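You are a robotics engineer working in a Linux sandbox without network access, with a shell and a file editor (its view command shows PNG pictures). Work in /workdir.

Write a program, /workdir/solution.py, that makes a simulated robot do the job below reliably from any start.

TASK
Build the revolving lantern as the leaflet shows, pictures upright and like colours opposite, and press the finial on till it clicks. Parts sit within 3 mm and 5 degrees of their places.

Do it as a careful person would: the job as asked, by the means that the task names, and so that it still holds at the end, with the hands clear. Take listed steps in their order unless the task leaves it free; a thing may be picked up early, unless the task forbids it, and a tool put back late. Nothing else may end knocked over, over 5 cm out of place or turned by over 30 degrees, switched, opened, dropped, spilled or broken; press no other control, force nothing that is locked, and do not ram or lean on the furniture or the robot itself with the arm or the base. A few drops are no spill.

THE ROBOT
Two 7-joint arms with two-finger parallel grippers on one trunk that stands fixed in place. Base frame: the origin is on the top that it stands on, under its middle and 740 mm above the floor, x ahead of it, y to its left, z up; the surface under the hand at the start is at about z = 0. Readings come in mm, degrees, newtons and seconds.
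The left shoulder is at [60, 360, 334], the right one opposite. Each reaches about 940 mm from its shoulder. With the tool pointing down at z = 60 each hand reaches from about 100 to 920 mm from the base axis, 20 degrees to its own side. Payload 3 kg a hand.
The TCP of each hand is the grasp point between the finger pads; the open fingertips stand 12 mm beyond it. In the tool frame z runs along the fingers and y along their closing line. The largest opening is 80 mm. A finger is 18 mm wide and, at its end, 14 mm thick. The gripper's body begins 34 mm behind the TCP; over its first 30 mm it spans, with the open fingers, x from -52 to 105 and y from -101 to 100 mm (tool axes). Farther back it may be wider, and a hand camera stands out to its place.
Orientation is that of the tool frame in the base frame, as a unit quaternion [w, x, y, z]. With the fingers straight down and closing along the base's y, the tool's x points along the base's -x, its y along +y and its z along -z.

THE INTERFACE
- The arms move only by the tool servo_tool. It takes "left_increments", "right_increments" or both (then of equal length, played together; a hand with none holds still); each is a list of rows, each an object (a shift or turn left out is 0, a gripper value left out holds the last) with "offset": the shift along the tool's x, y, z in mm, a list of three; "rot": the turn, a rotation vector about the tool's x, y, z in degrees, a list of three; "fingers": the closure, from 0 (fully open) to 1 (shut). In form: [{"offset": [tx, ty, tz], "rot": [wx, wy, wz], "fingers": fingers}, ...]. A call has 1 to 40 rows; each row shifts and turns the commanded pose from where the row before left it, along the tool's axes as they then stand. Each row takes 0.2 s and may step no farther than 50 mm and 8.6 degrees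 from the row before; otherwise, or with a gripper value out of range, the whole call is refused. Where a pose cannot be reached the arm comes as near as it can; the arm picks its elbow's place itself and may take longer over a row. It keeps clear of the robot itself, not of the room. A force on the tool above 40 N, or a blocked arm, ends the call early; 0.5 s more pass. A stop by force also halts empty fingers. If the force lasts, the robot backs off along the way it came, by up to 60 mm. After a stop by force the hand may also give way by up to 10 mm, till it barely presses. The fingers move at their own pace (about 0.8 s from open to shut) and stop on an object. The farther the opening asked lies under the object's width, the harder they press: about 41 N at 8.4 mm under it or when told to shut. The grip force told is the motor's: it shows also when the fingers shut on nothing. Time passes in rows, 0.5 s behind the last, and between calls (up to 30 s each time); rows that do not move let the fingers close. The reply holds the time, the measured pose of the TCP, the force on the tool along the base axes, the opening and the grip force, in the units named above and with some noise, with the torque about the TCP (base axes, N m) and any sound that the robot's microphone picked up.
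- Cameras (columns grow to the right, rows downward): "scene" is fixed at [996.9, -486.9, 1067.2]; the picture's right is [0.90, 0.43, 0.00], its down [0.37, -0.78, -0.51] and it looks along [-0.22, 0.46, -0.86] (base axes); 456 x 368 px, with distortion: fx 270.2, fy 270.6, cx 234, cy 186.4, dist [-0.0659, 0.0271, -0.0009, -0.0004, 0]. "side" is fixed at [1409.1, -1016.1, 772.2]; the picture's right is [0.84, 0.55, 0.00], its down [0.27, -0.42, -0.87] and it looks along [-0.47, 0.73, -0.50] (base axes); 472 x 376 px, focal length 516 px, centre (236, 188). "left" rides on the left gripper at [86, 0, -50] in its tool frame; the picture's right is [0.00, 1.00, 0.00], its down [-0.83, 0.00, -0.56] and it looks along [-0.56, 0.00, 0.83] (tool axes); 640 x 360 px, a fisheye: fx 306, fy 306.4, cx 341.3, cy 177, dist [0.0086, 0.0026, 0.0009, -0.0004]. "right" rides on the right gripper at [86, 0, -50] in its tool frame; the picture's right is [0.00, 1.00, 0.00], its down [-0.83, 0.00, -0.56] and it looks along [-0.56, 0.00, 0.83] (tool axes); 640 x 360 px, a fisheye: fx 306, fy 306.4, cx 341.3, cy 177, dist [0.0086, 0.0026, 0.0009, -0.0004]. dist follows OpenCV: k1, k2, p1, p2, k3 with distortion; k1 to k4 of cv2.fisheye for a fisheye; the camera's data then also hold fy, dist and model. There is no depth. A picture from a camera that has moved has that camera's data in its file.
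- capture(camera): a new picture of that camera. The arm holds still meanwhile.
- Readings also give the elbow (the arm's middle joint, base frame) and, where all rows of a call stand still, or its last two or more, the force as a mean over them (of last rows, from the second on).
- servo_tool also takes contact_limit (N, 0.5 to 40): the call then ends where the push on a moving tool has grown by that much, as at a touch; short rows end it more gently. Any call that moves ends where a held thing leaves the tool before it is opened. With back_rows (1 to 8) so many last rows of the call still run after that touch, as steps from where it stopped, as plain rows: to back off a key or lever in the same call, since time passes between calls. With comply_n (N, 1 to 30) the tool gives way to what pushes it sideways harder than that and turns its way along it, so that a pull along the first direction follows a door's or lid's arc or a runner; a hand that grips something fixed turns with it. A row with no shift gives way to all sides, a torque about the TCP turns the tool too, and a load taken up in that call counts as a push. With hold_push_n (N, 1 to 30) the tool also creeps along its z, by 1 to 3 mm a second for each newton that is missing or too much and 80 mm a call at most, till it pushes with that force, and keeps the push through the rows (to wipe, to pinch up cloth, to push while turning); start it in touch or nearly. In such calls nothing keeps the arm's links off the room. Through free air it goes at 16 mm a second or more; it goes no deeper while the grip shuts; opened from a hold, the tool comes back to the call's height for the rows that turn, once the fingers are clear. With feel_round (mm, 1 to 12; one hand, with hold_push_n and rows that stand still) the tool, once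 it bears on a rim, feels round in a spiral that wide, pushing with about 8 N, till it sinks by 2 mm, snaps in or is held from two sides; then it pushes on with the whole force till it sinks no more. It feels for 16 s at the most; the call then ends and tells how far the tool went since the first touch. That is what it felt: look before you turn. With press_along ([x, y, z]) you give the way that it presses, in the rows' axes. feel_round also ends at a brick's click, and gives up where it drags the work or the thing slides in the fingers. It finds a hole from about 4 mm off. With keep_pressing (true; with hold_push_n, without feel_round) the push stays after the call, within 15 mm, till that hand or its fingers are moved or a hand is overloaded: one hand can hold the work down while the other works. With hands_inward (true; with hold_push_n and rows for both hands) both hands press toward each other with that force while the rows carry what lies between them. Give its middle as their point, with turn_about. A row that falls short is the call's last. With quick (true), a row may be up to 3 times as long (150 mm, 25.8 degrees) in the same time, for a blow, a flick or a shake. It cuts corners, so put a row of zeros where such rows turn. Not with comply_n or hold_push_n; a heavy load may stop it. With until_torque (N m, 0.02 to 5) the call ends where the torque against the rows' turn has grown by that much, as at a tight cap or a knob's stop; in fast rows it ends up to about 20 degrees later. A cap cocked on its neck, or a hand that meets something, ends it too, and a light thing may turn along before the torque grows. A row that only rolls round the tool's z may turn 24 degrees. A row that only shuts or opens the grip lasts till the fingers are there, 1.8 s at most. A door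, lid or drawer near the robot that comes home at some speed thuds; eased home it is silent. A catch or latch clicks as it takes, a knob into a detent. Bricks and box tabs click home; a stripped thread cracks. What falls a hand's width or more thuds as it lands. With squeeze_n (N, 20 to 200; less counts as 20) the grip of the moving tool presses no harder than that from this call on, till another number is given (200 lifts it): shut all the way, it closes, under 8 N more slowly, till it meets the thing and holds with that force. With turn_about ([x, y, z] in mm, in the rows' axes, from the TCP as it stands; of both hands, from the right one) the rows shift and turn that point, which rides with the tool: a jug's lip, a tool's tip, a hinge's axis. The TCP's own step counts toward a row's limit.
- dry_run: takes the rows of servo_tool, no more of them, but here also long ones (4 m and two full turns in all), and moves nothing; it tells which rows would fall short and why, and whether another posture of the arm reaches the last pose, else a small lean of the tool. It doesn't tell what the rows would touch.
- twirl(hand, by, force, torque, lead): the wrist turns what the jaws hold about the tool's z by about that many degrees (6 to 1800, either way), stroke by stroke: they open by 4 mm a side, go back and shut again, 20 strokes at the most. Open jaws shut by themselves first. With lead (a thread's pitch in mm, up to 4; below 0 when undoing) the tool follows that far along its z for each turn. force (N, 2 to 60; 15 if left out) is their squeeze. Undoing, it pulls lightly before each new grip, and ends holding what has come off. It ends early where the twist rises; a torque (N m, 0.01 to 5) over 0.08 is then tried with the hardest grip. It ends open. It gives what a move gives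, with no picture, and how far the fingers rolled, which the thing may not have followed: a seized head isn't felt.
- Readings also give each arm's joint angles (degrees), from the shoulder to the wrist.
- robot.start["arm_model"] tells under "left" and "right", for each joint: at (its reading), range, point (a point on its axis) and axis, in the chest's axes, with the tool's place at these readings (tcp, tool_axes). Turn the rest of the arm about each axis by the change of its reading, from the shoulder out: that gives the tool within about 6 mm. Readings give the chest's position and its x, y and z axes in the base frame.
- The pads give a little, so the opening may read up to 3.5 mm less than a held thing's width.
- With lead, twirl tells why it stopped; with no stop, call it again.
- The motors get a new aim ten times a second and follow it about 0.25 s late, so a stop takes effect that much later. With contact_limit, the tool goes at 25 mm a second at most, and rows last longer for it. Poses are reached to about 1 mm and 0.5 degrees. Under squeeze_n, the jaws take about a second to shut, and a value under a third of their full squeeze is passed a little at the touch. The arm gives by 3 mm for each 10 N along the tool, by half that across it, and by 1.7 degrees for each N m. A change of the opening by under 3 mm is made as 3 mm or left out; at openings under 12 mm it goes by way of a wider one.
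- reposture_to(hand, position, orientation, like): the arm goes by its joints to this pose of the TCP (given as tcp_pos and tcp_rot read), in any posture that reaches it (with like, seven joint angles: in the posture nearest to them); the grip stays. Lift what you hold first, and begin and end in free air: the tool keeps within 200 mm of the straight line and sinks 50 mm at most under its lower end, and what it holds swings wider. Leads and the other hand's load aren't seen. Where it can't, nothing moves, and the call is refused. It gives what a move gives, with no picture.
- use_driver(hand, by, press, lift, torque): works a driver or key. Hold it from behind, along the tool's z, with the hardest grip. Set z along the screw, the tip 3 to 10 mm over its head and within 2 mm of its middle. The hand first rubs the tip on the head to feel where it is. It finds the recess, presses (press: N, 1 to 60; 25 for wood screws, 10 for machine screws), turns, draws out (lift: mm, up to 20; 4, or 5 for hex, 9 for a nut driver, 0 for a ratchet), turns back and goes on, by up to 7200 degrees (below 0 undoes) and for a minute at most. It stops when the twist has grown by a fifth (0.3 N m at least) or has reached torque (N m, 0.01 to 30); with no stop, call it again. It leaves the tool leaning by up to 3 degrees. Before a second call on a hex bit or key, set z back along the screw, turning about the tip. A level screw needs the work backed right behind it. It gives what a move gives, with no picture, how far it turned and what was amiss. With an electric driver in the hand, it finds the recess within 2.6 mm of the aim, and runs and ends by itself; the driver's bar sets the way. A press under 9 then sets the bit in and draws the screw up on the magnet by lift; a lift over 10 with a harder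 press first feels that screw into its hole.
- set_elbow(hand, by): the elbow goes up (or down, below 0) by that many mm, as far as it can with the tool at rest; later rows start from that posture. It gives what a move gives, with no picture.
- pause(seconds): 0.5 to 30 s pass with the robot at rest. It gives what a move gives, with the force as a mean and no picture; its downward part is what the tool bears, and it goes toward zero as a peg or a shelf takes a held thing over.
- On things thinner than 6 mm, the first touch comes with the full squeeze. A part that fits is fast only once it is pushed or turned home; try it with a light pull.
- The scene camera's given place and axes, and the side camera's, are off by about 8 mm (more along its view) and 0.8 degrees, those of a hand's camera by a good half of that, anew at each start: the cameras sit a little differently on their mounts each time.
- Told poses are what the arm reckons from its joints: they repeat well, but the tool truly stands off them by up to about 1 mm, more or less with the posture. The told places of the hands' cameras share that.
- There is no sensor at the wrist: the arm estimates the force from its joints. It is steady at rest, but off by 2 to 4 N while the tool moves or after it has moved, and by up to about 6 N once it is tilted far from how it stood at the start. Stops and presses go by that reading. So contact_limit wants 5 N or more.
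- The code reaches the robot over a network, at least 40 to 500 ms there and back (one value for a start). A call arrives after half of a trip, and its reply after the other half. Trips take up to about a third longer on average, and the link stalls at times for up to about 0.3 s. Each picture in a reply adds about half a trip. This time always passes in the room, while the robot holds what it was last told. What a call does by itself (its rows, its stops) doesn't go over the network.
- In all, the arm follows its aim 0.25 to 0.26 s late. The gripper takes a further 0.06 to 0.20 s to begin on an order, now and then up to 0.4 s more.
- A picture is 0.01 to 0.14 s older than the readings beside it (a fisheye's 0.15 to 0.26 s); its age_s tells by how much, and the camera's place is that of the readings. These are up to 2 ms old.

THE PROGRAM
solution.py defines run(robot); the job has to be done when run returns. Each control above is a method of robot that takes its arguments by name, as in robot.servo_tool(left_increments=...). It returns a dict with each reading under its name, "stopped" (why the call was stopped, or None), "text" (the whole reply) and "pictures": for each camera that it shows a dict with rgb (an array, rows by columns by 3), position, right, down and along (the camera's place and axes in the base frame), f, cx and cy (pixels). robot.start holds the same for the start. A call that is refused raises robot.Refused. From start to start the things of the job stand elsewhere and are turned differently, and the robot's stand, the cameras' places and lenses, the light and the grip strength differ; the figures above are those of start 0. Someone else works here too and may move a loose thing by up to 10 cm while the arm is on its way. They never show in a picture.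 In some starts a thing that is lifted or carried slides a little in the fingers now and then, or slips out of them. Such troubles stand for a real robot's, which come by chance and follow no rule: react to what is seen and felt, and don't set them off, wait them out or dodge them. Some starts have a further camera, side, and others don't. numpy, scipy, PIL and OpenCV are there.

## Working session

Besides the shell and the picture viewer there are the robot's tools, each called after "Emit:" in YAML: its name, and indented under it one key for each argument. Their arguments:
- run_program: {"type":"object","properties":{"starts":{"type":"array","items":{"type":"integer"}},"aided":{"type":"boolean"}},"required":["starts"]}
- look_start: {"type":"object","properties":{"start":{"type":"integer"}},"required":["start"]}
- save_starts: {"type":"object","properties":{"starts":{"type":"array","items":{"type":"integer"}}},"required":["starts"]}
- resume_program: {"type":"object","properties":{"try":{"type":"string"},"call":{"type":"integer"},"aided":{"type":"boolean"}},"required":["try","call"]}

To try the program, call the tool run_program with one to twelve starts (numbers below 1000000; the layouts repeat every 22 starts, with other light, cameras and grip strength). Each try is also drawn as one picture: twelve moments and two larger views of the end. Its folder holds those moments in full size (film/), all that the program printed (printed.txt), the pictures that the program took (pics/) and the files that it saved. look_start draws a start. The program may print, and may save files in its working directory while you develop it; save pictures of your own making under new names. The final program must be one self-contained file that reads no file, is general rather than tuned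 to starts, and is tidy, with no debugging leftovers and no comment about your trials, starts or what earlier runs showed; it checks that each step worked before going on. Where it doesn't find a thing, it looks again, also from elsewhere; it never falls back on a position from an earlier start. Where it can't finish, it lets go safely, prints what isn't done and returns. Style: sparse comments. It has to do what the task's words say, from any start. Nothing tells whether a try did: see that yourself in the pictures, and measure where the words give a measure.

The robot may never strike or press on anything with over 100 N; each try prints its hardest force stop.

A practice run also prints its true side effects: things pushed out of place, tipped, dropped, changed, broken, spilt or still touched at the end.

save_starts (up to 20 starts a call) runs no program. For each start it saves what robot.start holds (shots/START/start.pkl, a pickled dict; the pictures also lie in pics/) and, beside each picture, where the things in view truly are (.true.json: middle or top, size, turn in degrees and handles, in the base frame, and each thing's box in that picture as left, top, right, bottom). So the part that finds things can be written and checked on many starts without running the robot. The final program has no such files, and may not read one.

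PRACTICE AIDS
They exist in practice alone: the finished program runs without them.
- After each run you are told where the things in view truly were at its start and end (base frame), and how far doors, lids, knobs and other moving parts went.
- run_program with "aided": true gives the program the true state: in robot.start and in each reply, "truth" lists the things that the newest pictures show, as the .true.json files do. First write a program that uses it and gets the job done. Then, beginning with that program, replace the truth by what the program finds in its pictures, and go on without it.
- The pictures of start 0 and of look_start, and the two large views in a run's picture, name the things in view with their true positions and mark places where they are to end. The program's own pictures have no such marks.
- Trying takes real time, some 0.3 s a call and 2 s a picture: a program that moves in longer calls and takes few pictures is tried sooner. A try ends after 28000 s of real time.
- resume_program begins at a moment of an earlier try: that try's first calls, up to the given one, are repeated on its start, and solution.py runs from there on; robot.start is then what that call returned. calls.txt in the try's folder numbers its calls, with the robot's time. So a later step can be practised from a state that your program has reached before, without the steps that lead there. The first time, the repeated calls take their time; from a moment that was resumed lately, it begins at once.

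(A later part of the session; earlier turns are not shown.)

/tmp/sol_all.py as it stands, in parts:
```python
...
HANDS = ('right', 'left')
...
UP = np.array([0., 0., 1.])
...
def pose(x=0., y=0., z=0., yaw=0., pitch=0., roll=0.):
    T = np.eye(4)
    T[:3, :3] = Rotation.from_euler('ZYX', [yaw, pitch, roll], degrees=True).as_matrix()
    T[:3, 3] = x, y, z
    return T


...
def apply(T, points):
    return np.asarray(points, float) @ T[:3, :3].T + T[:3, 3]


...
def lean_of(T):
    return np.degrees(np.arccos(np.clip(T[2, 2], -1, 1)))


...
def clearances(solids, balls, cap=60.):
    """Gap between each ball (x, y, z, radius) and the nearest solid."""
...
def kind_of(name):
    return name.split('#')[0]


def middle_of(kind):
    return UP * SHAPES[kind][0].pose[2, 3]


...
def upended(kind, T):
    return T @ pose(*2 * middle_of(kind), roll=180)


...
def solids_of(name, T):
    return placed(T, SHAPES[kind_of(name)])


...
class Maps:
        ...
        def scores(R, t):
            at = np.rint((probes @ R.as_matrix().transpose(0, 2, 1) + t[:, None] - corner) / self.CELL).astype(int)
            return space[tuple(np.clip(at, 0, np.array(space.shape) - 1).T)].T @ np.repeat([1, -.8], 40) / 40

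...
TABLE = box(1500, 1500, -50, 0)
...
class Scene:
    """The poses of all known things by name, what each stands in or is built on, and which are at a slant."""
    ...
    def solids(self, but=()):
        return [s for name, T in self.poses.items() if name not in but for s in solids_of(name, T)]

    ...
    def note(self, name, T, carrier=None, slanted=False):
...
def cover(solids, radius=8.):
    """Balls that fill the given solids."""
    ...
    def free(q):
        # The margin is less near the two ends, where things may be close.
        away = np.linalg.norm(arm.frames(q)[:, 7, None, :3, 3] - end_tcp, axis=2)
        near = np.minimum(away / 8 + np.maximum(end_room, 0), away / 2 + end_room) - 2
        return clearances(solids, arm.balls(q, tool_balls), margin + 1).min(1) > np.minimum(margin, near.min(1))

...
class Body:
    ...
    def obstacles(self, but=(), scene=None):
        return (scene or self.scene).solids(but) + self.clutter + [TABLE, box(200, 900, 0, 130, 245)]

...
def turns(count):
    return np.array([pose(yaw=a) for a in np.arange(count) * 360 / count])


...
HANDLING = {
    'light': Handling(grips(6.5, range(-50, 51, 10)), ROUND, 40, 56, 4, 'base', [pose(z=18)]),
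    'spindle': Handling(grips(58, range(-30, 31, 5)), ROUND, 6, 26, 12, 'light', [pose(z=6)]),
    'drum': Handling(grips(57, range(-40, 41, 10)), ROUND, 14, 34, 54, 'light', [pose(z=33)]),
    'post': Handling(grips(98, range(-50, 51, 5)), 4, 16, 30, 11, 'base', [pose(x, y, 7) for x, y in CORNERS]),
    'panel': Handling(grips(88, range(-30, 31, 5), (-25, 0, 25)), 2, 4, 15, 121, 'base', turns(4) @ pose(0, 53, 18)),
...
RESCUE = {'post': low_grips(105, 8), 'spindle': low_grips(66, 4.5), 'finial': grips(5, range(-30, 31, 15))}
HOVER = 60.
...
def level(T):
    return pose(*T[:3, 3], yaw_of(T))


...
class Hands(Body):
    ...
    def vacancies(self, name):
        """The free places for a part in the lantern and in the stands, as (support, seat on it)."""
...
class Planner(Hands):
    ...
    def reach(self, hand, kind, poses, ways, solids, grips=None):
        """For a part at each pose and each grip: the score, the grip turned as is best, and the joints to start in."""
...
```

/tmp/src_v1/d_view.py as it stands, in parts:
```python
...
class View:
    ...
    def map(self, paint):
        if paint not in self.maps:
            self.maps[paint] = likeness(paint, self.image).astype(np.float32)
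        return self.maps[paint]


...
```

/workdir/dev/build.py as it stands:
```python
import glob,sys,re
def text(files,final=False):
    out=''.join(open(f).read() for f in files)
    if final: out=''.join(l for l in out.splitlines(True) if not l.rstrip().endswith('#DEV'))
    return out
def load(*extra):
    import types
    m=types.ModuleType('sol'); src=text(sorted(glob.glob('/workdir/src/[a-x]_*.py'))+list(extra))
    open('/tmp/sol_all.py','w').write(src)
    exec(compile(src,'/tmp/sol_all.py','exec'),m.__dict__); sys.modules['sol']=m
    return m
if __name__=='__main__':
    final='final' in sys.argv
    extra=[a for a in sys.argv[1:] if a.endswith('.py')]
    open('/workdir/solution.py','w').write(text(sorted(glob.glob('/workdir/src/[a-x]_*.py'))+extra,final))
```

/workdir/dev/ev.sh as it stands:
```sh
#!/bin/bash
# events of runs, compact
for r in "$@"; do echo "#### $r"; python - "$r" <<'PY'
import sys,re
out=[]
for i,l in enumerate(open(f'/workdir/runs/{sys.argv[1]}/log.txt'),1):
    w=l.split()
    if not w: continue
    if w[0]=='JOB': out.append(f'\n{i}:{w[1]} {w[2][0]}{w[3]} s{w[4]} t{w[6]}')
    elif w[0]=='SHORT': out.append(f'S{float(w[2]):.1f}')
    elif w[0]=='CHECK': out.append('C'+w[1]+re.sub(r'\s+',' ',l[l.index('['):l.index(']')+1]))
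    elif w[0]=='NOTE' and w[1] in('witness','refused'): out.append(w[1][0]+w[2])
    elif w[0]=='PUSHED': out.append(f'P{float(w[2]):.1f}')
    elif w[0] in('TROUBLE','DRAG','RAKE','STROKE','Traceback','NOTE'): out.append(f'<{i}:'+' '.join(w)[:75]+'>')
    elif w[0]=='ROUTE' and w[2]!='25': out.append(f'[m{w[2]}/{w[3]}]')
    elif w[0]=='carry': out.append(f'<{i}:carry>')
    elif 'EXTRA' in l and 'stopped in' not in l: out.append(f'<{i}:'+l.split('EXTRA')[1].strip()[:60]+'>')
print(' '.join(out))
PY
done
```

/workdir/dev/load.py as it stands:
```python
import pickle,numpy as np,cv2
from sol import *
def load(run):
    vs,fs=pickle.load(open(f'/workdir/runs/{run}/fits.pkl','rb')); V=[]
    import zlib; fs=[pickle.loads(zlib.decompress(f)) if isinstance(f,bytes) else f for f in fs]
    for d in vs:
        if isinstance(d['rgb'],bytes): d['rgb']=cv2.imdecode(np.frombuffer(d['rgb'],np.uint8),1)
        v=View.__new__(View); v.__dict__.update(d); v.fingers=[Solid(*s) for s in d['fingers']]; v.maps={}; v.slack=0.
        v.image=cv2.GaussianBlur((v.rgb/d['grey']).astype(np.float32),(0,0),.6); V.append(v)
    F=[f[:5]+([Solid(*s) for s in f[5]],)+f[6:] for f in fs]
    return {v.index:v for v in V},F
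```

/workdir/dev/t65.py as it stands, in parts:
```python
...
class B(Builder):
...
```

Emit:
run_program:
  starts: [2,3,7,9,13,18]
  aided: true

```text
start 2: the program ran to its end; ended at 339 s after 198 calls; force stops 0; side effects: none; picture: runs/061_start2/film.png
truly, at the start (base frame, mm): lantern base middle [687.0, -79.0, 11.0], turned 96.0 degrees; lantern light middle [847.0, -47.0, 9.0], turned -130.0 degrees; spindle middle [728.0, 48.0, 47.0], turned 98.0 degrees; paper drum middle [868.0, 45.0, 36.0], turned -163.0 degrees; grooved post middle [723.0, 87.0, 73.0], turned 98.0 degrees; grooved post middle [717.0, 127.0, 73.0], turned 98.0 degrees; grooved post middle [712.0, 167.0, 73.0], turned 98.0 degrees; grooved post middle [707.0, 206.0, 73.0], turned 98.0 degrees; yellow lantern panel middle [859.0, 366.0, 63.0], turned 120.0 degrees; pink lantern panel middle [830.0, 349.0, 63.0], turned 120.0 degrees; yellow lantern panel middle [797.0, 330.0, 63.0], turned 120.0 degrees; pink lantern panel middle [765.0, 311.0, 63.0], turned 120.0 degrees; top frame middle [815.0, -462.0, 14.0], turned 92.0 degrees; lantern roof middle [794.0, -278.0, 31.0], turned 14.0 degrees; finial middle [812.0, -167.0, 9.0], turned 159.0 degrees; beater middle [405.0, -294.0, 63.0], turned -90.0 degrees
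truly, at the end (base frame, mm): lantern base middle [687.0, -79.0, 11.0], turned 96.0 degrees; lantern light middle [688.0, -79.0, 27.0], turned 10.0 degrees; spindle middle [845.0, -100.0, 6.0], turned -15.0 degrees; paper drum middle [868.0, 45.0, 36.0], turned -163.0 degrees; grooved post middle [723.0, 87.0, 73.0], turned 98.0 degrees; grooved post middle [717.0, 127.0, 73.0], turned 98.0 degrees; grooved post middle [712.0, 167.0, 73.0], turned 98.0 degrees; grooved post middle [707.0, 206.0, 73.0], turned 98.0 degrees; yellow lantern panel middle [859.0, 366.0, 63.0], turned 120.0 degrees; pink lantern panel middle [830.0, 349.0, 63.0], turned 120.0 degrees; yellow lantern panel middle [797.0, 330.0, 63.0], turned 120.0 degrees; pink lantern panel middle [765.0, 311.0, 63.0], turned 120.0 degrees; top frame middle [815.0, -462.0, 14.0], turned 92.0 degrees; lantern roof middle [794.0, -278.0, 31.0], turned 14.0 degrees; finial middle [552.0, -145.0, 9.0], turned 81.0 degrees; lantern leaflet middle [545.0, -458.0, 133.0], turned 91.0 degrees
Not finished, since the spindle is out of reach. Not built in: spindle, drum, post, panel, frame, roof, finial.

start 3: the program ran to its end; ended at 1465 s after 851 calls; force stops 0; side effects: none; picture: runs/061_start3/film.png
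truly, at the start (base frame, mm): lantern base middle [647.0, -55.0, 11.0], turned -116.0 degrees; lantern light middle [641.0, 100.0, 9.0], turned -115.0 degrees; spindle middle [733.0, 87.0, 47.0], turned 94.0 degrees; paper drum middle [861.0, 329.0, 36.0], turned 173.0 degrees; grooved post middle [730.0, 127.0, 73.0], turned 94.0 degrees; grooved post middle [727.0, 167.0, 73.0], turned 94.0 degrees; grooved post middle [725.0, 207.0, 73.0], turned 94.0 degrees; grooved post middle [722.0, 247.0, 73.0], turned 94.0 degrees; yellow lantern panel middle [886.0, 430.0, 63.0], turned 89.0 degrees; pink lantern panel middle [852.0, 430.0, 63.0], turned 89.0 degrees; yellow lantern panel middle [814.0, 431.0, 63.0], turned 89.0 degrees; pink lantern panel middle [776.0, 431.0, 63.0], turned 89.0 degrees; top frame middle [752.0, -344.0, 18.0], turned -176.0 degrees; lantern roof middle [842.0, -158.0, 31.0], turned -12.0 degrees; finial middle [834.0, 57.0, 9.0], turned -19.0 degrees; lantern leaflet middle [546.0, -381.0, 133.0], turned 87.0 degrees
truly, at the end (base frame, mm): lantern base middle [648.0, -55.0, 11.0], turned -116.0 degrees; lantern light middle [648.0, -55.0, 27.0], turned -36.0 degrees; spindle middle [648.0, -56.0, 65.0], turned 48.0 degrees; paper drum middle [649.0, -55.0, 87.0], turned 104.0 degrees; grooved post middle [577.0, -80.0, 73.0], turned 64.0 degrees; grooved post middle [623.0, 16.0, 73.0], turned 65.0 degrees; grooved post middle [719.0, -30.0, 73.0], turned -115.0 degrees; grooved post middle [673.0, -125.0, 73.0], turned 65.0 degrees; yellow lantern panel middle [625.0, -103.0, 73.0], turned 155.0 degrees; pink lantern panel middle [601.0, -31.0, 73.0], turned 64.0 degrees; yellow lantern panel middle [671.0, -7.0, 73.0],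 turned -26.0 degrees; pink lantern panel middle [696.0, -77.0, 73.0], turned 64.0 degrees; top frame middle [649.0, -54.0, 134.0], turned -116.0 degrees; lantern roof middle [649.0, -54.0, 163.0], turned -25.0 degrees; finial middle [649.0, -54.0, 201.0], turned 139.0 degrees; xylophone leaflet middle [559.0, 380.0, 133.0], turned -90.0 degrees
The lantern is built.

start 7: the program ran to its end; ended at 891 s after 545 calls; force stops 0; side effects: none; picture: runs/061_start7/film.png
truly, at the start (base frame, mm): lantern base middle [584.0, -95.0, 11.0], turned 8.0 degrees; lantern light middle [890.0, 124.0, 9.0], turned -115.0 degrees; spindle middle [701.0, 46.0, 47.0], turned 89.0 degrees; paper drum middle [911.0, -147.0, 36.0], turned -145.0 degrees; grooved post middle [702.0, 86.0, 73.0], turned 89.0 degrees; grooved post middle [703.0, 126.0, 73.0], turned 89.0 degrees; grooved post middle [703.0, 166.0, 73.0], turned 89.0 degrees; grooved post middle [704.0, 206.0, 73.0], turned 89.0 degrees; yellow lantern panel middle [872.0, 308.0, 63.0], turned 86.0 degrees; pink lantern panel middle [839.0, 310.0, 63.0], turned 86.0 degrees; yellow lantern panel middle [801.0, 312.0, 63.0], turned 86.0 degrees; pink lantern panel middle [763.0, 315.0, 63.0], turned 86.0 degrees; top frame middle [751.0, -462.0, 18.0], turned 64.0 degrees; lantern roof middle [751.0, -154.0, 31.0], turned 98.0 degrees; finial middle [776.0, 1.0, 9.0], turned -17.0 degrees; beater middle [405.0, -294.0, 63.0], turned -90.0 degrees
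truly, at the end (base frame, mm): lantern base middle [584.0, -95.0, 11.0], turned 8.0 degrees; lantern light middle [585.0, -95.0, 27.0], turned -133.0 degrees; spindle middle [585.0, -95.0, 65.0], turned 89.0 degrees; paper drum middle [585.0, -94.0, 87.0], turned -14.0 degrees; grooved post middle [644.0, -140.0, 73.0], turned 8.0 degrees; grooved post middle [695.0, 25.0, 8.0], turned 140.0 degrees; grooved post middle [525.0, -50.0, 73.0], turned 8.0 degrees; grooved post middle [540.0, -155.0, 73.0], turned -172.0 degrees; yellow lantern panel middle [872.0, 308.0, 63.0], turned 86.0 degrees; pink lantern panel middle [839.0, 310.0, 63.0], turned 86.0 degrees; yellow lantern panel middle [801.0, 312.0, 63.0], turned 86.0 degrees; pink lantern panel middle [763.0, 315.0, 63.0], turned 86.0 degrees; top frame middle [751.0, -462.0, 18.0], turned 64.0 degrees; lantern roof middle [751.0, -154.0, 31.0], turned 98.0 degrees; finial middle [789.0, -336.0, 9.0], turned -132.0 degrees; lantern leaflet middle [541.0, -445.0, 133.0], turned 90.0 degrees
Not finished, since the post is out of reach. Not built in: post, panel, frame, roof, finial.

start 9: the program ran to its end; ended at 908 s after 463 calls; force stops 0; side effects: none; picture: runs/061_start9/film.png
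truly, at the start (base frame, mm): lantern base middle [701.0, -13.0, 11.0], turned 84.0 degrees; lantern light middle [891.0, 448.0, 9.0], turned -101.0 degrees; spindle middle [736.0, 113.0, 47.0], turned 99.0 degrees; paper drum middle [866.0, 14.0, 36.0], turned 85.0 degrees; grooved post middle [729.0, 152.0, 73.0], turned 99.0 degrees; grooved post middle [722.0, 192.0, 73.0], turned 99.0 degrees; grooved post middle [716.0, 231.0, 73.0], turned 99.0 degrees; grooved post middle [709.0, 271.0, 73.0], turned 99.0 degrees; yellow lantern panel middle [818.0, 427.0, 63.0], turned 94.0 degrees; pink lantern panel middle [784.0, 424.0, 63.0], turned 94.0 degrees; yellow lantern panel middle [746.0, 422.0, 63.0], turned 94.0 degrees; pink lantern panel middle [708.0, 419.0, 63.0], turned 94.0 degrees; top frame middle [795.0, -424.0, 15.0], turned -60.0 degrees; lantern roof middle [747.0, -178.0, 31.0], turned 94.0 degrees; finial middle [903.0, -175.0, 9.0], turned 35.0 degrees; gift box leaflet middle [551.0, 820.0, 133.0], turned 90.0 degrees
truly, at the end (base frame, mm): lantern base middle [701.0, -13.0, 11.0], turned 84.0 degrees; lantern light middle [702.0, -13.0, 27.0], turned -100.0 degrees; spindle middle [702.0, -14.0, 65.0], turned 23.0 degrees; paper drum middle [702.0, -13.0, 87.0], turned -10.0 degrees; grooved post middle [759.0, 34.0, 73.0], turned 84.0 degrees; grooved post middle [643.0, -61.0, 73.0], turned -6.0 degrees; grooved post middle [654.0, 45.0, 73.0], turned 84.0 degrees; grooved post middle [833.0, -12.0, 8.0], turned 46.0 degrees; yellow lantern panel middle [818.0, 427.0, 63.0], turned 94.0 degrees; pink lantern panel middle [784.0, 424.0, 63.0], turned 94.0 degrees; yellow lantern panel middle [746.0, 422.0, 63.0], turned 94.0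 degrees; pink lantern panel middle [708.0, 419.0, 63.0], turned 94.0 degrees; top frame middle [795.0, -424.0, 15.0], turned -60.0 degrees; lantern roof middle [747.0, -178.0, 31.0], turned 94.0 degrees; finial middle [873.0, -173.0, 9.0], turned 93.0 degrees; xylophone leaflet middle [559.0, 380.0, 133.0], turned -90.0 degrees
Not finished, since the post is out of reach. Not built in: post, panel, frame, roof, finial.

start 13: the program ran to its end; ended at 337 s after 170 calls; force stops 0; side effects: none; picture: runs/061_start13/film.png
truly, at the start (base frame, mm): lantern base middle [606.0, -115.0, 11.0], turned 62.0 degrees; lantern light middle [845.0, 192.0, 9.0], turned -132.0 degrees; spindle middle [719.0, 45.0, 47.0], turned 94.0 degrees; paper drum middle [863.0, 95.0, 36.0], turned -94.0 degrees; grooved post middle [716.0, 85.0, 73.0], turned 94.0 degrees; grooved post middle [714.0, 125.0, 73.0], turned 94.0 degrees; grooved post middle [711.0, 165.0, 73.0], turned 94.0 degrees; grooved post middle [708.0, 205.0, 73.0], turned 94.0 degrees; yellow lantern panel middle [813.0, 296.0, 63.0], turned 69.0 degrees; pink lantern panel middle [781.0, 308.0, 63.0], turned 69.0 degrees; yellow lantern panel middle [746.0, 322.0, 63.0], turned 69.0 degrees; pink lantern panel middle [710.0, 335.0, 63.0], turned 69.0 degrees; top frame middle [821.0, -358.0, 14.0], turned -20.0 degrees; lantern roof middle [822.0, -137.0, 31.0], turned 159.0 degrees; finial middle [696.0, -416.0, 9.0], turned 19.0 degrees; xylophone leaflet middle [559.0, 280.0, 133.0], turned -90.0 degrees
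truly, at the end (base frame, mm): lantern base middle [606.0, -115.0, 11.0], turned 62.0 degrees; lantern light middle [607.0, -115.0, 27.0], turned -101.0 degrees; spindle middle [698.0, -233.0, 6.0], turned -14.0 degrees; paper drum middle [863.0, 95.0, 36.0], turned -94.0 degrees; grooved post middle [716.0, 85.0, 73.0], turned 94.0 degrees; grooved post middle [714.0, 125.0, 73.0], turned 94.0 degrees; grooved post middle [711.0, 165.0, 73.0], turned 94.0 degrees; grooved post middle [708.0, 205.0, 73.0], turned 94.0 degrees; yellow lantern panel middle [813.0, 296.0, 63.0], turned 69.0 degrees; pink lantern panel middle [781.0, 308.0, 63.0], turned 69.0 degrees; yellow lantern panel middle [746.0, 322.0, 63.0], turned 69.0 degrees; pink lantern panel middle [710.0, 335.0, 63.0], turned 69.0 degrees; top frame middle [821.0, -358.0, 14.0], turned -20.0 degrees; lantern roof middle [822.0, -137.0, 31.0], turned 159.0 degrees; finial middle [696.0, -416.0, 9.0], turned 19.0 degrees; lantern leaflet middle [539.0, -478.0, 133.0], turned 89.0 degrees
Not finished, since the spindle is out of reach. Not built in: spindle, drum, post, panel, frame, roof, finial.

start 18: the program ran to its end; ended at 742 s after 420 calls; force stops 0; side effects: none; picture: runs/061_start18/film.png
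truly, at the start (base frame, mm): lantern base middle [713.0, 13.0, 11.0], turned 87.0 degrees; lantern light middle [883.0, 262.0, 9.0], turned -40.0 degrees; spindle middle [764.0, 134.0, 47.0], turned 103.0 degrees; paper drum middle [870.0, -4.0, 36.0], turned 20.0 degrees; grooved post middle [755.0, 173.0, 73.0], turned 103.0 degrees; grooved post middle [746.0, 212.0, 73.0], turned 103.0 degrees; grooved post middle [738.0, 251.0, 73.0], turned 103.0 degrees; grooved post middle [729.0, 290.0, 73.0], turned 103.0 degrees; yellow lantern panel middle [826.0, 394.0, 63.0], turned 72.0 degrees; pink lantern panel middle [794.0, 404.0, 63.0], turned 72.0 degrees; yellow lantern panel middle [757.0, 416.0, 63.0], turned 72.0 degrees; pink lantern panel middle [721.0, 427.0, 63.0], turned 72.0 degrees; top frame middle [815.0, -333.0, 18.0], turned 175.0 degrees; lantern roof middle [759.0, -158.0, 31.0], turned -103.0 degrees; finial middle [890.0, 160.0, 9.0], turned 156.0 degrees; gift box leaflet middle [551.0, 820.0, 133.0], turned 90.0 degrees
truly, at the end (base frame, mm): lantern base middle [714.0, 14.0, 11.0], turned 88.0 degrees; lantern light middle [715.0, 14.0, 27.0], turned 66.0 degrees; spindle middle [715.0, 13.0, 65.0], turned 89.0 degrees; paper drum middle [715.0, 14.0, 87.0], turned -72.0 degrees; grooved post middle [769.0, 65.0, 73.0], turned 87.0 degrees; grooved post middle [663.0, 69.0, 73.0], turned -2.0 degrees; grooved post middle [659.0, -37.0, 73.0], turned -2.0 degrees; grooved post middle [840.0, 22.0, 8.0], turned 50.0 degrees; yellow lantern panel middle [826.0, 394.0, 63.0], turned 72.0 degrees; pink lantern panel middle [794.0, 404.0, 63.0], turned 72.0 degrees; yellow lantern panel middle [757.0, 416.0, 63.0], turned 72.0 degrees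; pink lantern panel middle [721.0, 427.0, 63.0], turned 72.0 degrees; top frame middle [815.0, -333.0, 18.0], turned 175.0 degrees; lantern roof middle [759.0, -158.0, 31.0], turned -103.0 degrees; finial middle [890.0, 160.0, 9.0], turned 156.0 degrees; xylophone leaflet middle [559.0, 380.0, 133.0], turned -90.0 degrees
Not finished, since the post is out of reach. Not built in: post, panel, frame, roof, finial.
```

```bash
cd /workdir; sed -i "s/'TROUBLE','DRAG'/'SALVAGE','TROUBLE','DRAG'/" dev/ev.sh; dev/ev.sh 061_start2 061_start3 061_start7 061_start9 061_start13 061_start18
```

```text
#### 061_start2
<46:NOTE posture [ 6. -0. -6. 0. 0. -0. -0.]> <77:carry> 
274:light r0 s0.54 t-30 w0.32 <299:NOTE posture [ 10. 0. -10. -0. 0. 0. -0.]> S0.2 C0.91[-0.44 -0.18 0.15] 
374:spindle r0 s0.75 t30 <421:NOTE helper 12.6 [-0.2 -1. -0.4] [-0.7 1.7 -1.6]> <426:NOTE deep [ 0.41 0.2 44.69] [ 1.6 -0.5 0.4] [-2.7 -0.8 -1.3]> <431:NOTE posture [-7. 0. 7. -0. 0. 1. -0.]> <433:NOTE onward 0.97> <436:NOTE TRICK spindle> <444:TROUBLE the spindle was dropped on purpose> <508:SALVAGE spindle 0 0 0 0> <510:TROUBLE the spindle is out of reach> <513:SALVAGE spindle 0 0 0 0> <515:TROUBLE the spindle is out of reach> <518:SALVAGE spindle 0 0 0 0> <520:TROUBLE the spindle is out of reach> <523:SALVAGE spindle 0 0 0 0> <525:TROUBLE the spindle is out of reach> <528:SALVAGE spindle 0 0 0 0> <530:TROUBLE the spindle is out of reach> <535:NOTE posture [-7. 0. 6. -0. 1. 0. -1.]>
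#### 061_start3
<12:NOTE posture [ 7. 0. -7. -0. 0. 0. -0.]> 
77:light r0 s0.89 t10 <97:NOTE TRICK light> <98:NOTE TRICK impossible> w0.47 S0.2 C0.79[ 0.36 -0.77 0.21] 
176:spindle r0 s0.84 t25 <219:NOTE helper 12.7 [-1.8 -1.6 -1.7] [ 0.7 0.8 -0.8]> <224:NOTE deep [ 0.07 0.18 44.83] [-2.4 -1.9 -2.5] [1.1 0.3 0.5]> <229:NOTE posture [-8. 0. 7. -0. 0. 1. -0.]> <231:NOTE onward 0.97> w0.44 S0.9 C0.78[-0.51 -0.19 0.28] 
314:drum l0 s0.56 t-10 w0.92 S1.2 C0.8[0.29 0.12 0.71] <412:DRAG post stand post#0 left [36. 2. 0.] 0.536 0.0 0.92> 
442:post#2 l2 s0.97 t5 [m12/4] <464:NOTE TRICK post> <471:TROUBLE the post was dropped on purpose> <553:SALVAGE post#2 0.28 left base 120> w0.73 S0.0 C0.85[-0.34 0.57 0.21] 
652:post#0 l1 s0.93 t5 w0.38 S0.8 C0.89[-0.33 -0.48 0.46] 
751:post#3 l2 s0.93 t5 w0.47 S0.1 C0.84[ 0.09 -0.07 -0.04] 
851:post#1 l0 s0.95 t0 w0.37 S0.3 C0.86[-0.33 0.09 0.06] <949:DRAG panel stand panel#2 left [-32. 0. -0.] 0.233 0.001 0.98> 
1008:panel#0 l1 s0.48 t0 w0.33 S-0.4 C0.63[-0.15 0.22 -0.25] 
1120:panel#3 l2 s0.72 t15 w0.82 S-0.0 C0.79[ 0.71 0.15 -0.36] 
1238:panel#2 l3 s0.92 t0 w0.27 S-0.1 C0.63[ 0.77 -0.64 -0.44] 
1354:panel#1 l0 s0.89 t5 w0.26 S-0.6 C0.78[-0.02 -0.46 -0.18] 
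1470:frame r0 s0.95 t0 <1474:NOTE posture [-6. -0. 6. 0. 1. 0. -1.]> <1490:NOTE TRICK frame> <1510:TROUBLE the frame was dropped on purpose> C0.88[-3.05 -4.88 10.17] <1532:TROUBLE the frame does not sit right> 
1536:frame l0 s0.93 t0 w0.41 S0.1 C0.66[ 0.2 -0.68 0.1 ] 
1628:roof r0 s0.82 t-10 <1632:NOTE posture [-6. 0. 6. -0. 1. 0. -0.]> <1647:NOTE TRICK roof> <1668:TROUBLE the roof was dropped on purpose> <1701:NOTE posture [ 6. -0. -6. 0. 0. -0. -0.]> 
1732:roof l0 s0.91 t10 w0.43 S1.3 C0.7[ 0.01 -0.24 0.66] <1824:carry> <2022:carry> <2023:carry> 
2223:finial r0 s0.69 t65 <2324:NOTE TRICK finial> <2344:TROUBLE the finial was dropped on purpose> <2633:carry> <2728:TROUBLE the finial is not where it was> 
2834:finial r0 s0.75 t65 <2925:TROUBLE the finial has been shifted> <2928:SALVAGE finial 0.94 left roof 150> <2934:NOTE posture [-6. 0. 6. -0. 1. 0. -0.]> <3025:TROUBLE the finial is not where it was> <3126:SALVAGE finial 0.97 right roof 180> w0.16 S2.4 <3284:NOTE press 8.9 False> <3286:NOTE press 11.8 False> <3287:{'heard': 'snap'}> <3288:NOTE press 15.8 True> C0.63[ 0.15 -0.35 0.25]
#### 061_start7
<10:NOTE posture [-6. 0. 6. -0. 1. 0. -0.]> <48:NOTE posture [ 7. -0. -7. 0. 0. -0. -0.]> <79:carry> <80:carry> <277:RAKE light 0.045612862396933296 ('left', 'post#0') 1> <303:STROKE 0.2087146902525188 0.12415154485643401 [912.91 101.65 2.5 ] [-42.43 > w0.18 S1.3 C0.84[ 0.02 -0.57 0.95] 
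409:light l0 s0.4 t-20 w0.62 S0.1 C0.71[ 0.16 -0.65 0. ] 
506:spindle r0 s0.84 t30 <536:NOTE posture [ 9. 0. -9. -0. 0. 1. 0.]> <552:NOTE helper 12.8 [-0.3 -2.6 1.1] [-1.4 0. 0.5]> <557:NOTE deep [-0.14 0.31 44.34] [-0.3 -3.6 1.1] [ 0.3 -1.3 -0.9]> <563:NOTE onward 0.97> <566:NOTE TRICK spindle> <567:NOTE TRICK impossible> w0.42 S1.0 C0.76[-0.69 0.87 0.22] 
649:drum r0 s0.58 t40 <661:TROUBLE the drum is not where it was> 
681:drum r0 s0.71 t30 <699:NOTE TRICK drum> <720:TROUBLE the drum was dropped on purpose> 
787:drum r0 s0.95 t0 w0.59 S0.9 C0.64[0.36 0.35 0.64] <879:DRAG post stand post#0 right [36. -1. 0.] 0.086 0.0 0.19> <911:TROUBLE the post stand is not where it was> <931:DRAG post stand post#0 left [ 39. -10. 0.] 0.52 0.0 0.82> 
959:post#1 l0 s0.91 t10 [m12/5] <982:NOTE TRICK post> <992:TROUBLE the post was dropped on purpose> <1074:SALVAGE post#1 0 0 0 0> 
1076:post#0 l3 s0.93 t0 w0.63 S0.1 C0.91[-0.04 -0. 0.15] <1169:SALVAGE post#1 0 0 0 0> 
1171:post#2 l1 s0.89 t5 w0.36 S0.2 C0.9[0.42 0.06 0.2 ] <1274:SALVAGE post#1 0 0 0 0> 
1276:post#3 l2 s0.91 t5 w0.48 S0.5 C0.91[-0.15 0.46 0.45] <1376:SALVAGE post#1 0 0 0 0> <1378:TROUBLE the post is out of reach> <1381:SALVAGE post#1 0 0 0 0> <1383:TROUBLE the post is out of reach> <1386:SALVAGE post#1 0 0 0 0> <1388:TROUBLE the post is out of reach> <1391:SALVAGE post#1 0 0 0 0> <1393:TROUBLE the post is out of reach> <1396:SALVAGE post#1 0 0 0 0> <1398:TROUBLE the post is out of reach> <1401:SALVAGE post#1 0 0 0 0> <1403:TROUBLE the post is out of reach>
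#### 061_start9
<46:NOTE posture [ 6. 0. -6. -0. 0. 0. -0.]> <76:RAKE finial 0.10457685126534695 ('right', 'post#0') 1> <97:STROKE 0.2443766299134601 0.20785732603782375 [ 930.34 -168.19 2.5 ] [-38.6> w0.49 S-0.0 C0.66[ 0.16 -0.06 -0.17] <213:RAKE light 0.09999332320364412 ('left', 'post#0') 15> <235:STROKE 0.21580898995944253 0.16934079873532037 [908.34 419.46 2.5 ] [-57.5 > w0.51 S-0.9 C0.67[ 0.13 -0.01 0.04] 
336:light l0 s0.66 t20 <357:NOTE TRICK light> <358:NOTE TRICK impossible> w0.6 S0.1 C0.73[-0.21 -0.51 0.01] 
434:spindle l0 s0.82 t-15 <460:NOTE posture [ 8. -0. -8. 0. 0. 1. 0.]> <476:NOTE helper 13.0 [-1.4 -2.7 6.1] [ 0.7 -1.4 -0.8]> <481:NOTE deep [-0.14 -0.1 45.55] [ 0.5 -2.3 5.2] [ 1. 0.2 -0.6]> <488:NOTE onward 0.97> w0.49 S0.4 C0.73[ 0.36 -0.55 0.24] 
571:drum l0 s0.65 t40 w0.99 S1.1 C0.63[-0.09 0.66 0.95] <669:DRAG post stand post#0 left [ 39. -12. -0.] 0.437 0.0 0.9> 
700:post#3 l1 s0.84 t5 <722:NOTE TRICK post> <729:TROUBLE the post was dropped on purpose> <811:SALVAGE post#3 0 0 0 0> 
813:post#1 l1 s0.89 t0 [m12/5] w0.52 S-0.4 C0.87[-0.61 -0.5 -0.23] <912:SALVAGE post#3 0 0 0 0> 
914:post#2 l0 s0.97 t5 w0.44 S0.4 C0.8[0.22 0.38 0.09] <1014:SALVAGE post#3 0 0 0 0> 
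1016:post#0 l3 s0.97 t0 w0.48 S0.6 C0.85[-0.39 0.23 0.02] <1116:SALVAGE post#3 0 0 0 0> <1118:TROUBLE the post is out of reach> <1121:SALVAGE post#3 0 0 0 0> <1123:TROUBLE the post is out of reach> <1126:SALVAGE post#3 0 0 0 0> <1128:TROUBLE the post is out of reach> <1131:SALVAGE post#3 0 0 0 0> <1133:TROUBLE the post is out of reach> <1136:SALVAGE post#3 0 0 0 0> <1138:TROUBLE the post is out of reach> <1141:SALVAGE post#3 0 0 0 0> <1143:TROUBLE the post is out of reach>
#### 061_start13

77:light l0 s0.16 t-10 w0.65 S0.2 C0.74[ 0.04 -0.68 0.08] 
178:spindle r0 s0.83 t30 <207:NOTE posture [ 9. -0. -9. 0. 0. 1. 0.]> <223:NOTE helper 12.2 [ 2. -0.8 -0.1] [-0.7 1.5 -1.2]> <228:NOTE deep [ 0.18 -0.64 45.55] [ 0.9 -0.4 0.5] [-1.7 0.5 -0.1]> <234:NOTE onward 0.97> <237:NOTE TRICK spindle> <244:TROUBLE the spindle was dropped on purpose> <305:SALVAGE spindle 0 0 0 0> <307:TROUBLE the spindle is out of reach> <310:SALVAGE spindle 0 0 0 0> <312:TROUBLE the spindle is out of reach> <315:SALVAGE spindle 0 0 0 0> <317:TROUBLE the spindle is out of reach> <320:SALVAGE spindle 0 0 0 0> <322:TROUBLE the spindle is out of reach> <325:SALVAGE spindle 0 0 0 0> <327:TROUBLE the spindle is out of reach>
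#### 061_start18
<46:NOTE posture [ 7. 0. -7. -0. -0. -0. -0.]> <78:RAKE light 0.20535115406802162 ('left', 'post#0') 15> <97:STROKE 0.36604801520095087 0.29018647921674595 [914.65 253.78 2.5 ] [-24.15> w0.52 S-0.7 C0.54[-0.29 0.23 0. ] 
202:light l0 s0.49 t-20 <228:NOTE TRICK light> <229:NOTE TRICK impossible> w0.57 S1.0 C0.67[-0. 0.02 0.12] 
305:spindle l0 s0.84 t-15 <330:NOTE posture [ 8. 0. -8. 0. -0. 0. 0.]> <332:NOTE posture [ 8. -0. -8. 0. 0. 0. 0.]> <346:NOTE slid [-0.3 -2.1 -3.3]> <349:NOTE helper 12.3 [-1.3 -2.5 1.3] [ 2.4 0.7 -0.9]> <354:NOTE deep [-0.47 -0.59 47.68] [-0.6 -2.5 1.8] [ 0.1 0.8 -0.2]> <361:NOTE onward 0.97> w0.48 S0.3 C0.74[-0.15 -1.08 0.24] 
444:drum l0 s0.53 t40 w0.94 S1.4 C0.62[0.41 0.78 0.92] <542:DRAG post stand post#0 left [18. 4. -0.] 0.562 0.001 0.96> 
573:post#3 l0 s0.88 t0 <595:NOTE TRICK post> <603:TROUBLE the post was dropped on purpose> <686:SALVAGE post#3 0 0 0 0> 
688:post#2 l1 s0.89 t5 w0.41 S-0.5 C0.84[-0.53 -0.34 -0.08] <785:SALVAGE post#3 0 0 0 0> 
787:post#1 l0 s0.93 t5 w0.4 S0.4 C0.75[-0.31 0.29 0.19] <893:SALVAGE post#3 0 0 0 0> 
895:post#0 l3 s0.97 t0 w0.4 S0.8 C0.76[0.05 0.08 0.17] <994:SALVAGE post#3 0 0 0 0> <996:TROUBLE the post is out of reach> <999:SALVAGE post#3 0 0 0 0> <1001:TROUBLE the post is out of reach> <1004:SALVAGE post#3 0 0 0 0> <1006:TROUBLE the post is out of reach> <1009:SALVAGE post#3 0 0 0 0> <1011:TROUBLE the post is out of reach> <1014:SALVAGE post#3 0 0 0 0> <1016:TROUBLE the post is out of reach> <1019:SALVAGE post#3 0 0 0 0> <1021:TROUBLE the post is out of reach>
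```

```bash
cd /workdir/dev; cat > t70.py <<'EOF'
from t65 import *
def state(run,tag):
    d,s,n=pickle.load(open(f'/workdir/runs/{run}/cp_{tag}.pkl','rb')); sc=Scene(); sc.__dict__.update(s)
    return B(sc,[],d)
def lastfit(run,kind):
    V,F=load(run); return max([f for f in F if f[1]==kind and len(f[0])==7 and lean_of(f[3])>50],key=lambda f:f[4])[3]
CASES=[]
for run,tag,kind in (('061_start7','post1','post'),('061_start9','post1','post'),('061_start18','post1','post'),('061_start2','light0','spindle'),('061_start13','light0','spindle')):
    b=state(run,tag); sc=b.scene
    if kind=='spindle':
        T=lastfit(run,kind); sc.note('spindle',T@pose(yaw=np.degrees(np.arctan2(-T[2,1],-T[2,0]))),slanted=True)
    CASES.append((run,b,list(sc.fallen)[0]))
if __name__=='__main__':
  for run,b,name in CASES:
    sc=b.scene; P=sc.poses; kind=kind_of(name); h=HANDLING[kind]; T=P[name]
    poses=[T,upended(kind,T)] if kind=='post' else [T]; holds=turns(h.turns)@RESCUE[kind][:,None]; solids=b.obstacles([name])
    print(run,name,apply(T,middle_of(kind)).round(1),T[:3,2].round(2),T[:3,1].round(2),'room',clearances(sc.solids([name])+b.clutter,cover(solids_of(name,T))).min().round())
    for hand in HANDS:
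        pick=b.reach(hand,kind,poses,[HOVER*UP],solids,holds); free=b.reach(hand,kind,poses,[HOVER*UP],[],holds); tab=b.reach(hand,kind,poses,[HOVER*UP],[TABLE],holds)
        put=np.max([b.reach(hand,kind,[level(P[s])@seat],[(h.entry+30)*UP],solids,holds).scores[0] for s,seat in b.vacancies(name) if s!='light'],0)
        f=lambda r:' '.join(''.join(map(str,(x*9.9).astype(int))) for x in r)
        print('   ',hand[0],'free',f(free.scores),'table',f(tab.scores),'pick',f(pick.scores),'put',f([put]))
EOF
python t70.py
```

```text
061_start7 post#1 [695.4  26.1   5.8] [0.63 0.78 0.01] [-0.78  0.63  0.  ] room 8.0
    r free 000000000077 988887989898 table 000000000000 000807980000 pick 000000000000 000000000000 put 300000000000
    l free 447798989898 797989898989 table 010708989800 000909890000 pick 000007250000 000000000000 put 300000000000
061_start9 post#3 [833.4 -11.2   9.8] [-0.75  0.66  0.02] [-0.66 -0.75 -0.  ] room 7.0
    r free 000000000000 000000000000 table 000000000000 000000000000 pick 000000000000 000000000000 put 898080808080
    l free 878798985400 000000000000 table 070778985400 000000000000 pick 000000000000 000000000000 put 969060000000
061_start18 post#3 [839.8  22.3  11.3] [-0.78  0.63  0.01] [-0.63 -0.78  0.  ] room 2.0
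    r free 000000000000 000000000000 table 000000000000 000000000000 pick 000000000000 000000000000 put 898080808050
    l free 878798987700 000000000000 table 070788987700 000000000000 pick 000000000000 000000000000 put 868070000000
061_start2 spindle [845.9 -99.4   5.8] [-1.    0.01 -0.09] [-0.01 -1.   -0.  ] room 45.0
    r free 787878899966 table 000708899900 pick 000000090900 put 898480808050
    l free 000000000000 table 000000000000 pick 000000000000 put 979090500000
061_start13 spindle [ 697.7 -232.7    6.5] [-0.02  0.99 -0.16] [-1.   -0.02  0.  ] room 44.0
    r free 096969797989 table 000409090000 pick 000002090000 put 898980808040
    l free 555544000000 table 000204000000 pick 000001000000 put 979090600000
```

```bash
cd /workdir; grep -l "slipped out" runs/*/log.txt | while read f; do n=$(grep -n "slipped out" $f | head -1 | cut -d: -f1); echo "== $f: $(sed -n ${n}p $f)  || $(tail -1 $(dirname $f)/printed.txt | cut -c1-100)"; sed -n "1,${n}p" $f | grep -E "^\s+\[" | tail -4 | cut -c1-130; done
```

```text
== runs/019_start2/log.txt: TROUBLE the light slipped out of the fingers  || The lantern is built.
  [51 94.8] servo r  p[846.4 -46.1  81.2] F[-0.2 -1.4 -1.1] M[ 0.1  -0.09  0.  ] g38.4  
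  [52 95.9] repos r  p[825.1 -52.9 103.9] F[-0.4 -2.  -1.8] M[ 0.29 -0.15  0.03] g38.4  
  [53 98.5] repos r  p[697.1 -79.7  99.3] F[-1.  -2.3 -0.5] M[ 0.23 -0.15  0.03] g38.4  
  [54 99.8] repos r  p[687.1 -77.5  73. ] F[-1.1 -1.  -0.5] M[ 0.12 -0.17  0.04] g0.0 stopped (right hand): the held thing left th
== runs/026_start43/log.txt: TROUBLE the light slipped out of the fingers  || The lantern is built.
  [68 134.7] repos l  p[727.6   5.5  73.4] F[-1.5  0.6  1.2] M[-0.36  0.09 -0.11] g38.9  
  [69 137.6] repos r  p[ 758.6 -138.   256.5] F[ 0.1 -1.1 -0.9] M[ 0.03 -0.11 -0.06] g80.0  
  [70 138.9] pause r  p[ 759.  -137.9  256.3] F[-0.4  0.1 -1.6] M[-0.1  -0.17 -0.02] g80.0  
  [73 142.2] servo l  p[726.7   4.5  52.6] F[-1.2  2.3  0.9] M[-0.48  0.   -0.11] g0.0 stopped in row 3 (left hand): the held thin
== runs/047_start55/log.txt: TROUBLE the finial slipped out of the fingers  || Not finished, since the finial is not where it was. Not built in: finial.
  [666 1016.2] servo r  p[ 756.6 -213.5   41.4] F[-0.3 -1.   0. ] M[-0.07  0.09  0.11] g19.4  
  [667 1017.4] servo r  p[ 756.3 -213.8   76.5] F[-0.4 -1.4 -0.5] M[0.09 0.03 0.2 ] g19.4  
  [668 1018.5] repos r  p[ 768.7 -204.   128.1] F[-0.5 -1.2  0.3] M[ 0.08 -0.03  0.22] g19.4  
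  [669 1020.1] repos r  p[ 761.9 -176.3  143.8] F[-0.5 -0.4  0.5] M[0.14 0.05 0.21] g0.0 stopped (right hand): the held thing left
== runs/048_start59/log.txt: TROUBLE the finial slipped out of the fingers  || Not finished, since the spindle is nowhere to be seen. Not built in: spindle, drum, post, panel, fra
  [70 126.3] servo r  p[816.9 -65.   40.9] F[0.5 1.1 0.4] M[-0.1   0.12  0.02] g19.5  
  [71 128.3] servo r  p[817.6 -65.   75.5] F[0.4 0.4 0. ] M[-0.03  0.06  0.12] g19.5  
  [72 129.6] repos r  p[806.8 -62.4 119. ] F[0.1 0.1 0.2] M[-0.07  0.14  0.01] g19.5  
  [73 131.7] repos r  p[ 786.  -119.2  106.8] F[-1.6  1.  -0.1] M[-0.05 -0.13  0.06] g0.0 stopped (right hand): the held thing lef
== runs/048_start67/log.txt: TROUBLE the panel slipped out of the fingers  || Not finished, since the panel is nowhere to be seen. Not built in: panel, frame, roof, finial.
  [383 585.3] servo l  p[851.  417.9 135.5] F[ 1.1  0.4 -0.3] M[-0.24  0.2  -0.14] g4.0  
  [384 586.5] servo l  p[850.1 418.3 171.1] F[1.  0.6 0.1] M[-0.13  0.07  0.02] g4.0  
  [385 588.0] repos l  p[862.2 426.9 221.9] F[ 1.1  1.3 -0.3] M[-0.13  0.04 -0.06] g4.0  
  [386 589.7] repos l  p[803.6  65.8 307.4] F[-2.1 -5.1  1.7] M[0.3  0.08 0.03] g0.0 stopped (left hand): the held thing left the 
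== runs/048_start77/log.txt: TROUBLE the post slipped out of the fingers  || Not finished, since the post is nowhere to be seen. Not built in: post, panel, frame, roof, finial.
  [327 488.8] servo l {'contact_limit': 8} p[768.4 234.2 118. ] F[-1.4 -0.8  1.7] M[ 0.13 -0.27  0.17] g30.0  
  [328 490.0] servo l  p[768.2 234.3 117.9] F[-1.4 -0.7  1.7] M[ 0.23 -0.32  0.12] g16.0  
  [329 491.6] servo l  p[768.2 234.  142.7] F[-0.4 -1.3  1.4] M[ 0.23 -0.19 -0.1 ] g16.0  
  [330 492.8] servo l  p[768.7 233.6 177.3] F[-1.  -1.7  0.5] M[ 0.17 -0.16 -0.03] g0.0 stopped in row 3 (left hand): the held thi
== runs/059_start86/log.txt: TROUBLE the roof slipped out of the fingers  || The lantern is built.
  [671 1316.8] servo r  p[ 754.3 -188.1   78.9] F[-1.8 -2.1  3.1] M[ 0.21 -0.27 -0.27] g45.5  
  [672 1319.0] servo r {'contact_limit': 8} p[ 754.2 -187.8   49.8] F[-1.1 -1.8  2.9] M[ 0.13 -0.04  0.03] g45.5  
  [673 1320.6] servo r  p[ 754.1 -187.7   49.7] F[ 0.1 -1.1  1.5] M[ 0.08 -0.1   0.03] g25.5  
  [674 1322.7] servo r  p[ 754.1 -187.8   74.7] F[ 0.1 -2.   1.2] M[ 0.28 -0.05 -0.04] g0.0 stopped in row 5 (right hand): the hel
== runs/060_start117/log.txt: TROUBLE the light slipped out of the fingers  || Not finished, since the drum is nowhere to be seen. Not built in: drum, post, panel, frame, roof, fi
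  [146 236.5] servo l {'contact_limit': 8} p[852.  161.1  21.1] F[-0.9 -2.6  0.5] M[ 0.27 -0.37  0.15] g56.1  
  [147 238.1] servo l  p[851.9 160.9  21.1] F[-1.1 -2.5  0.2] M[ 0.25 -0.38  0.13] g38.7  
  [148 239.7] servo l  p[851.9 161.   45.6] F[-1.7 -1.2  0.1] M[ 0.12 -0.3   0.22] g38.7  
  [149 241.0] servo l  p[851.7 161.5  81.8] F[-1.1 -1.6 -0.8] M[ 0.06 -0.15  0.14] g16.5 stopped in row 3 (left hand): the held th
```

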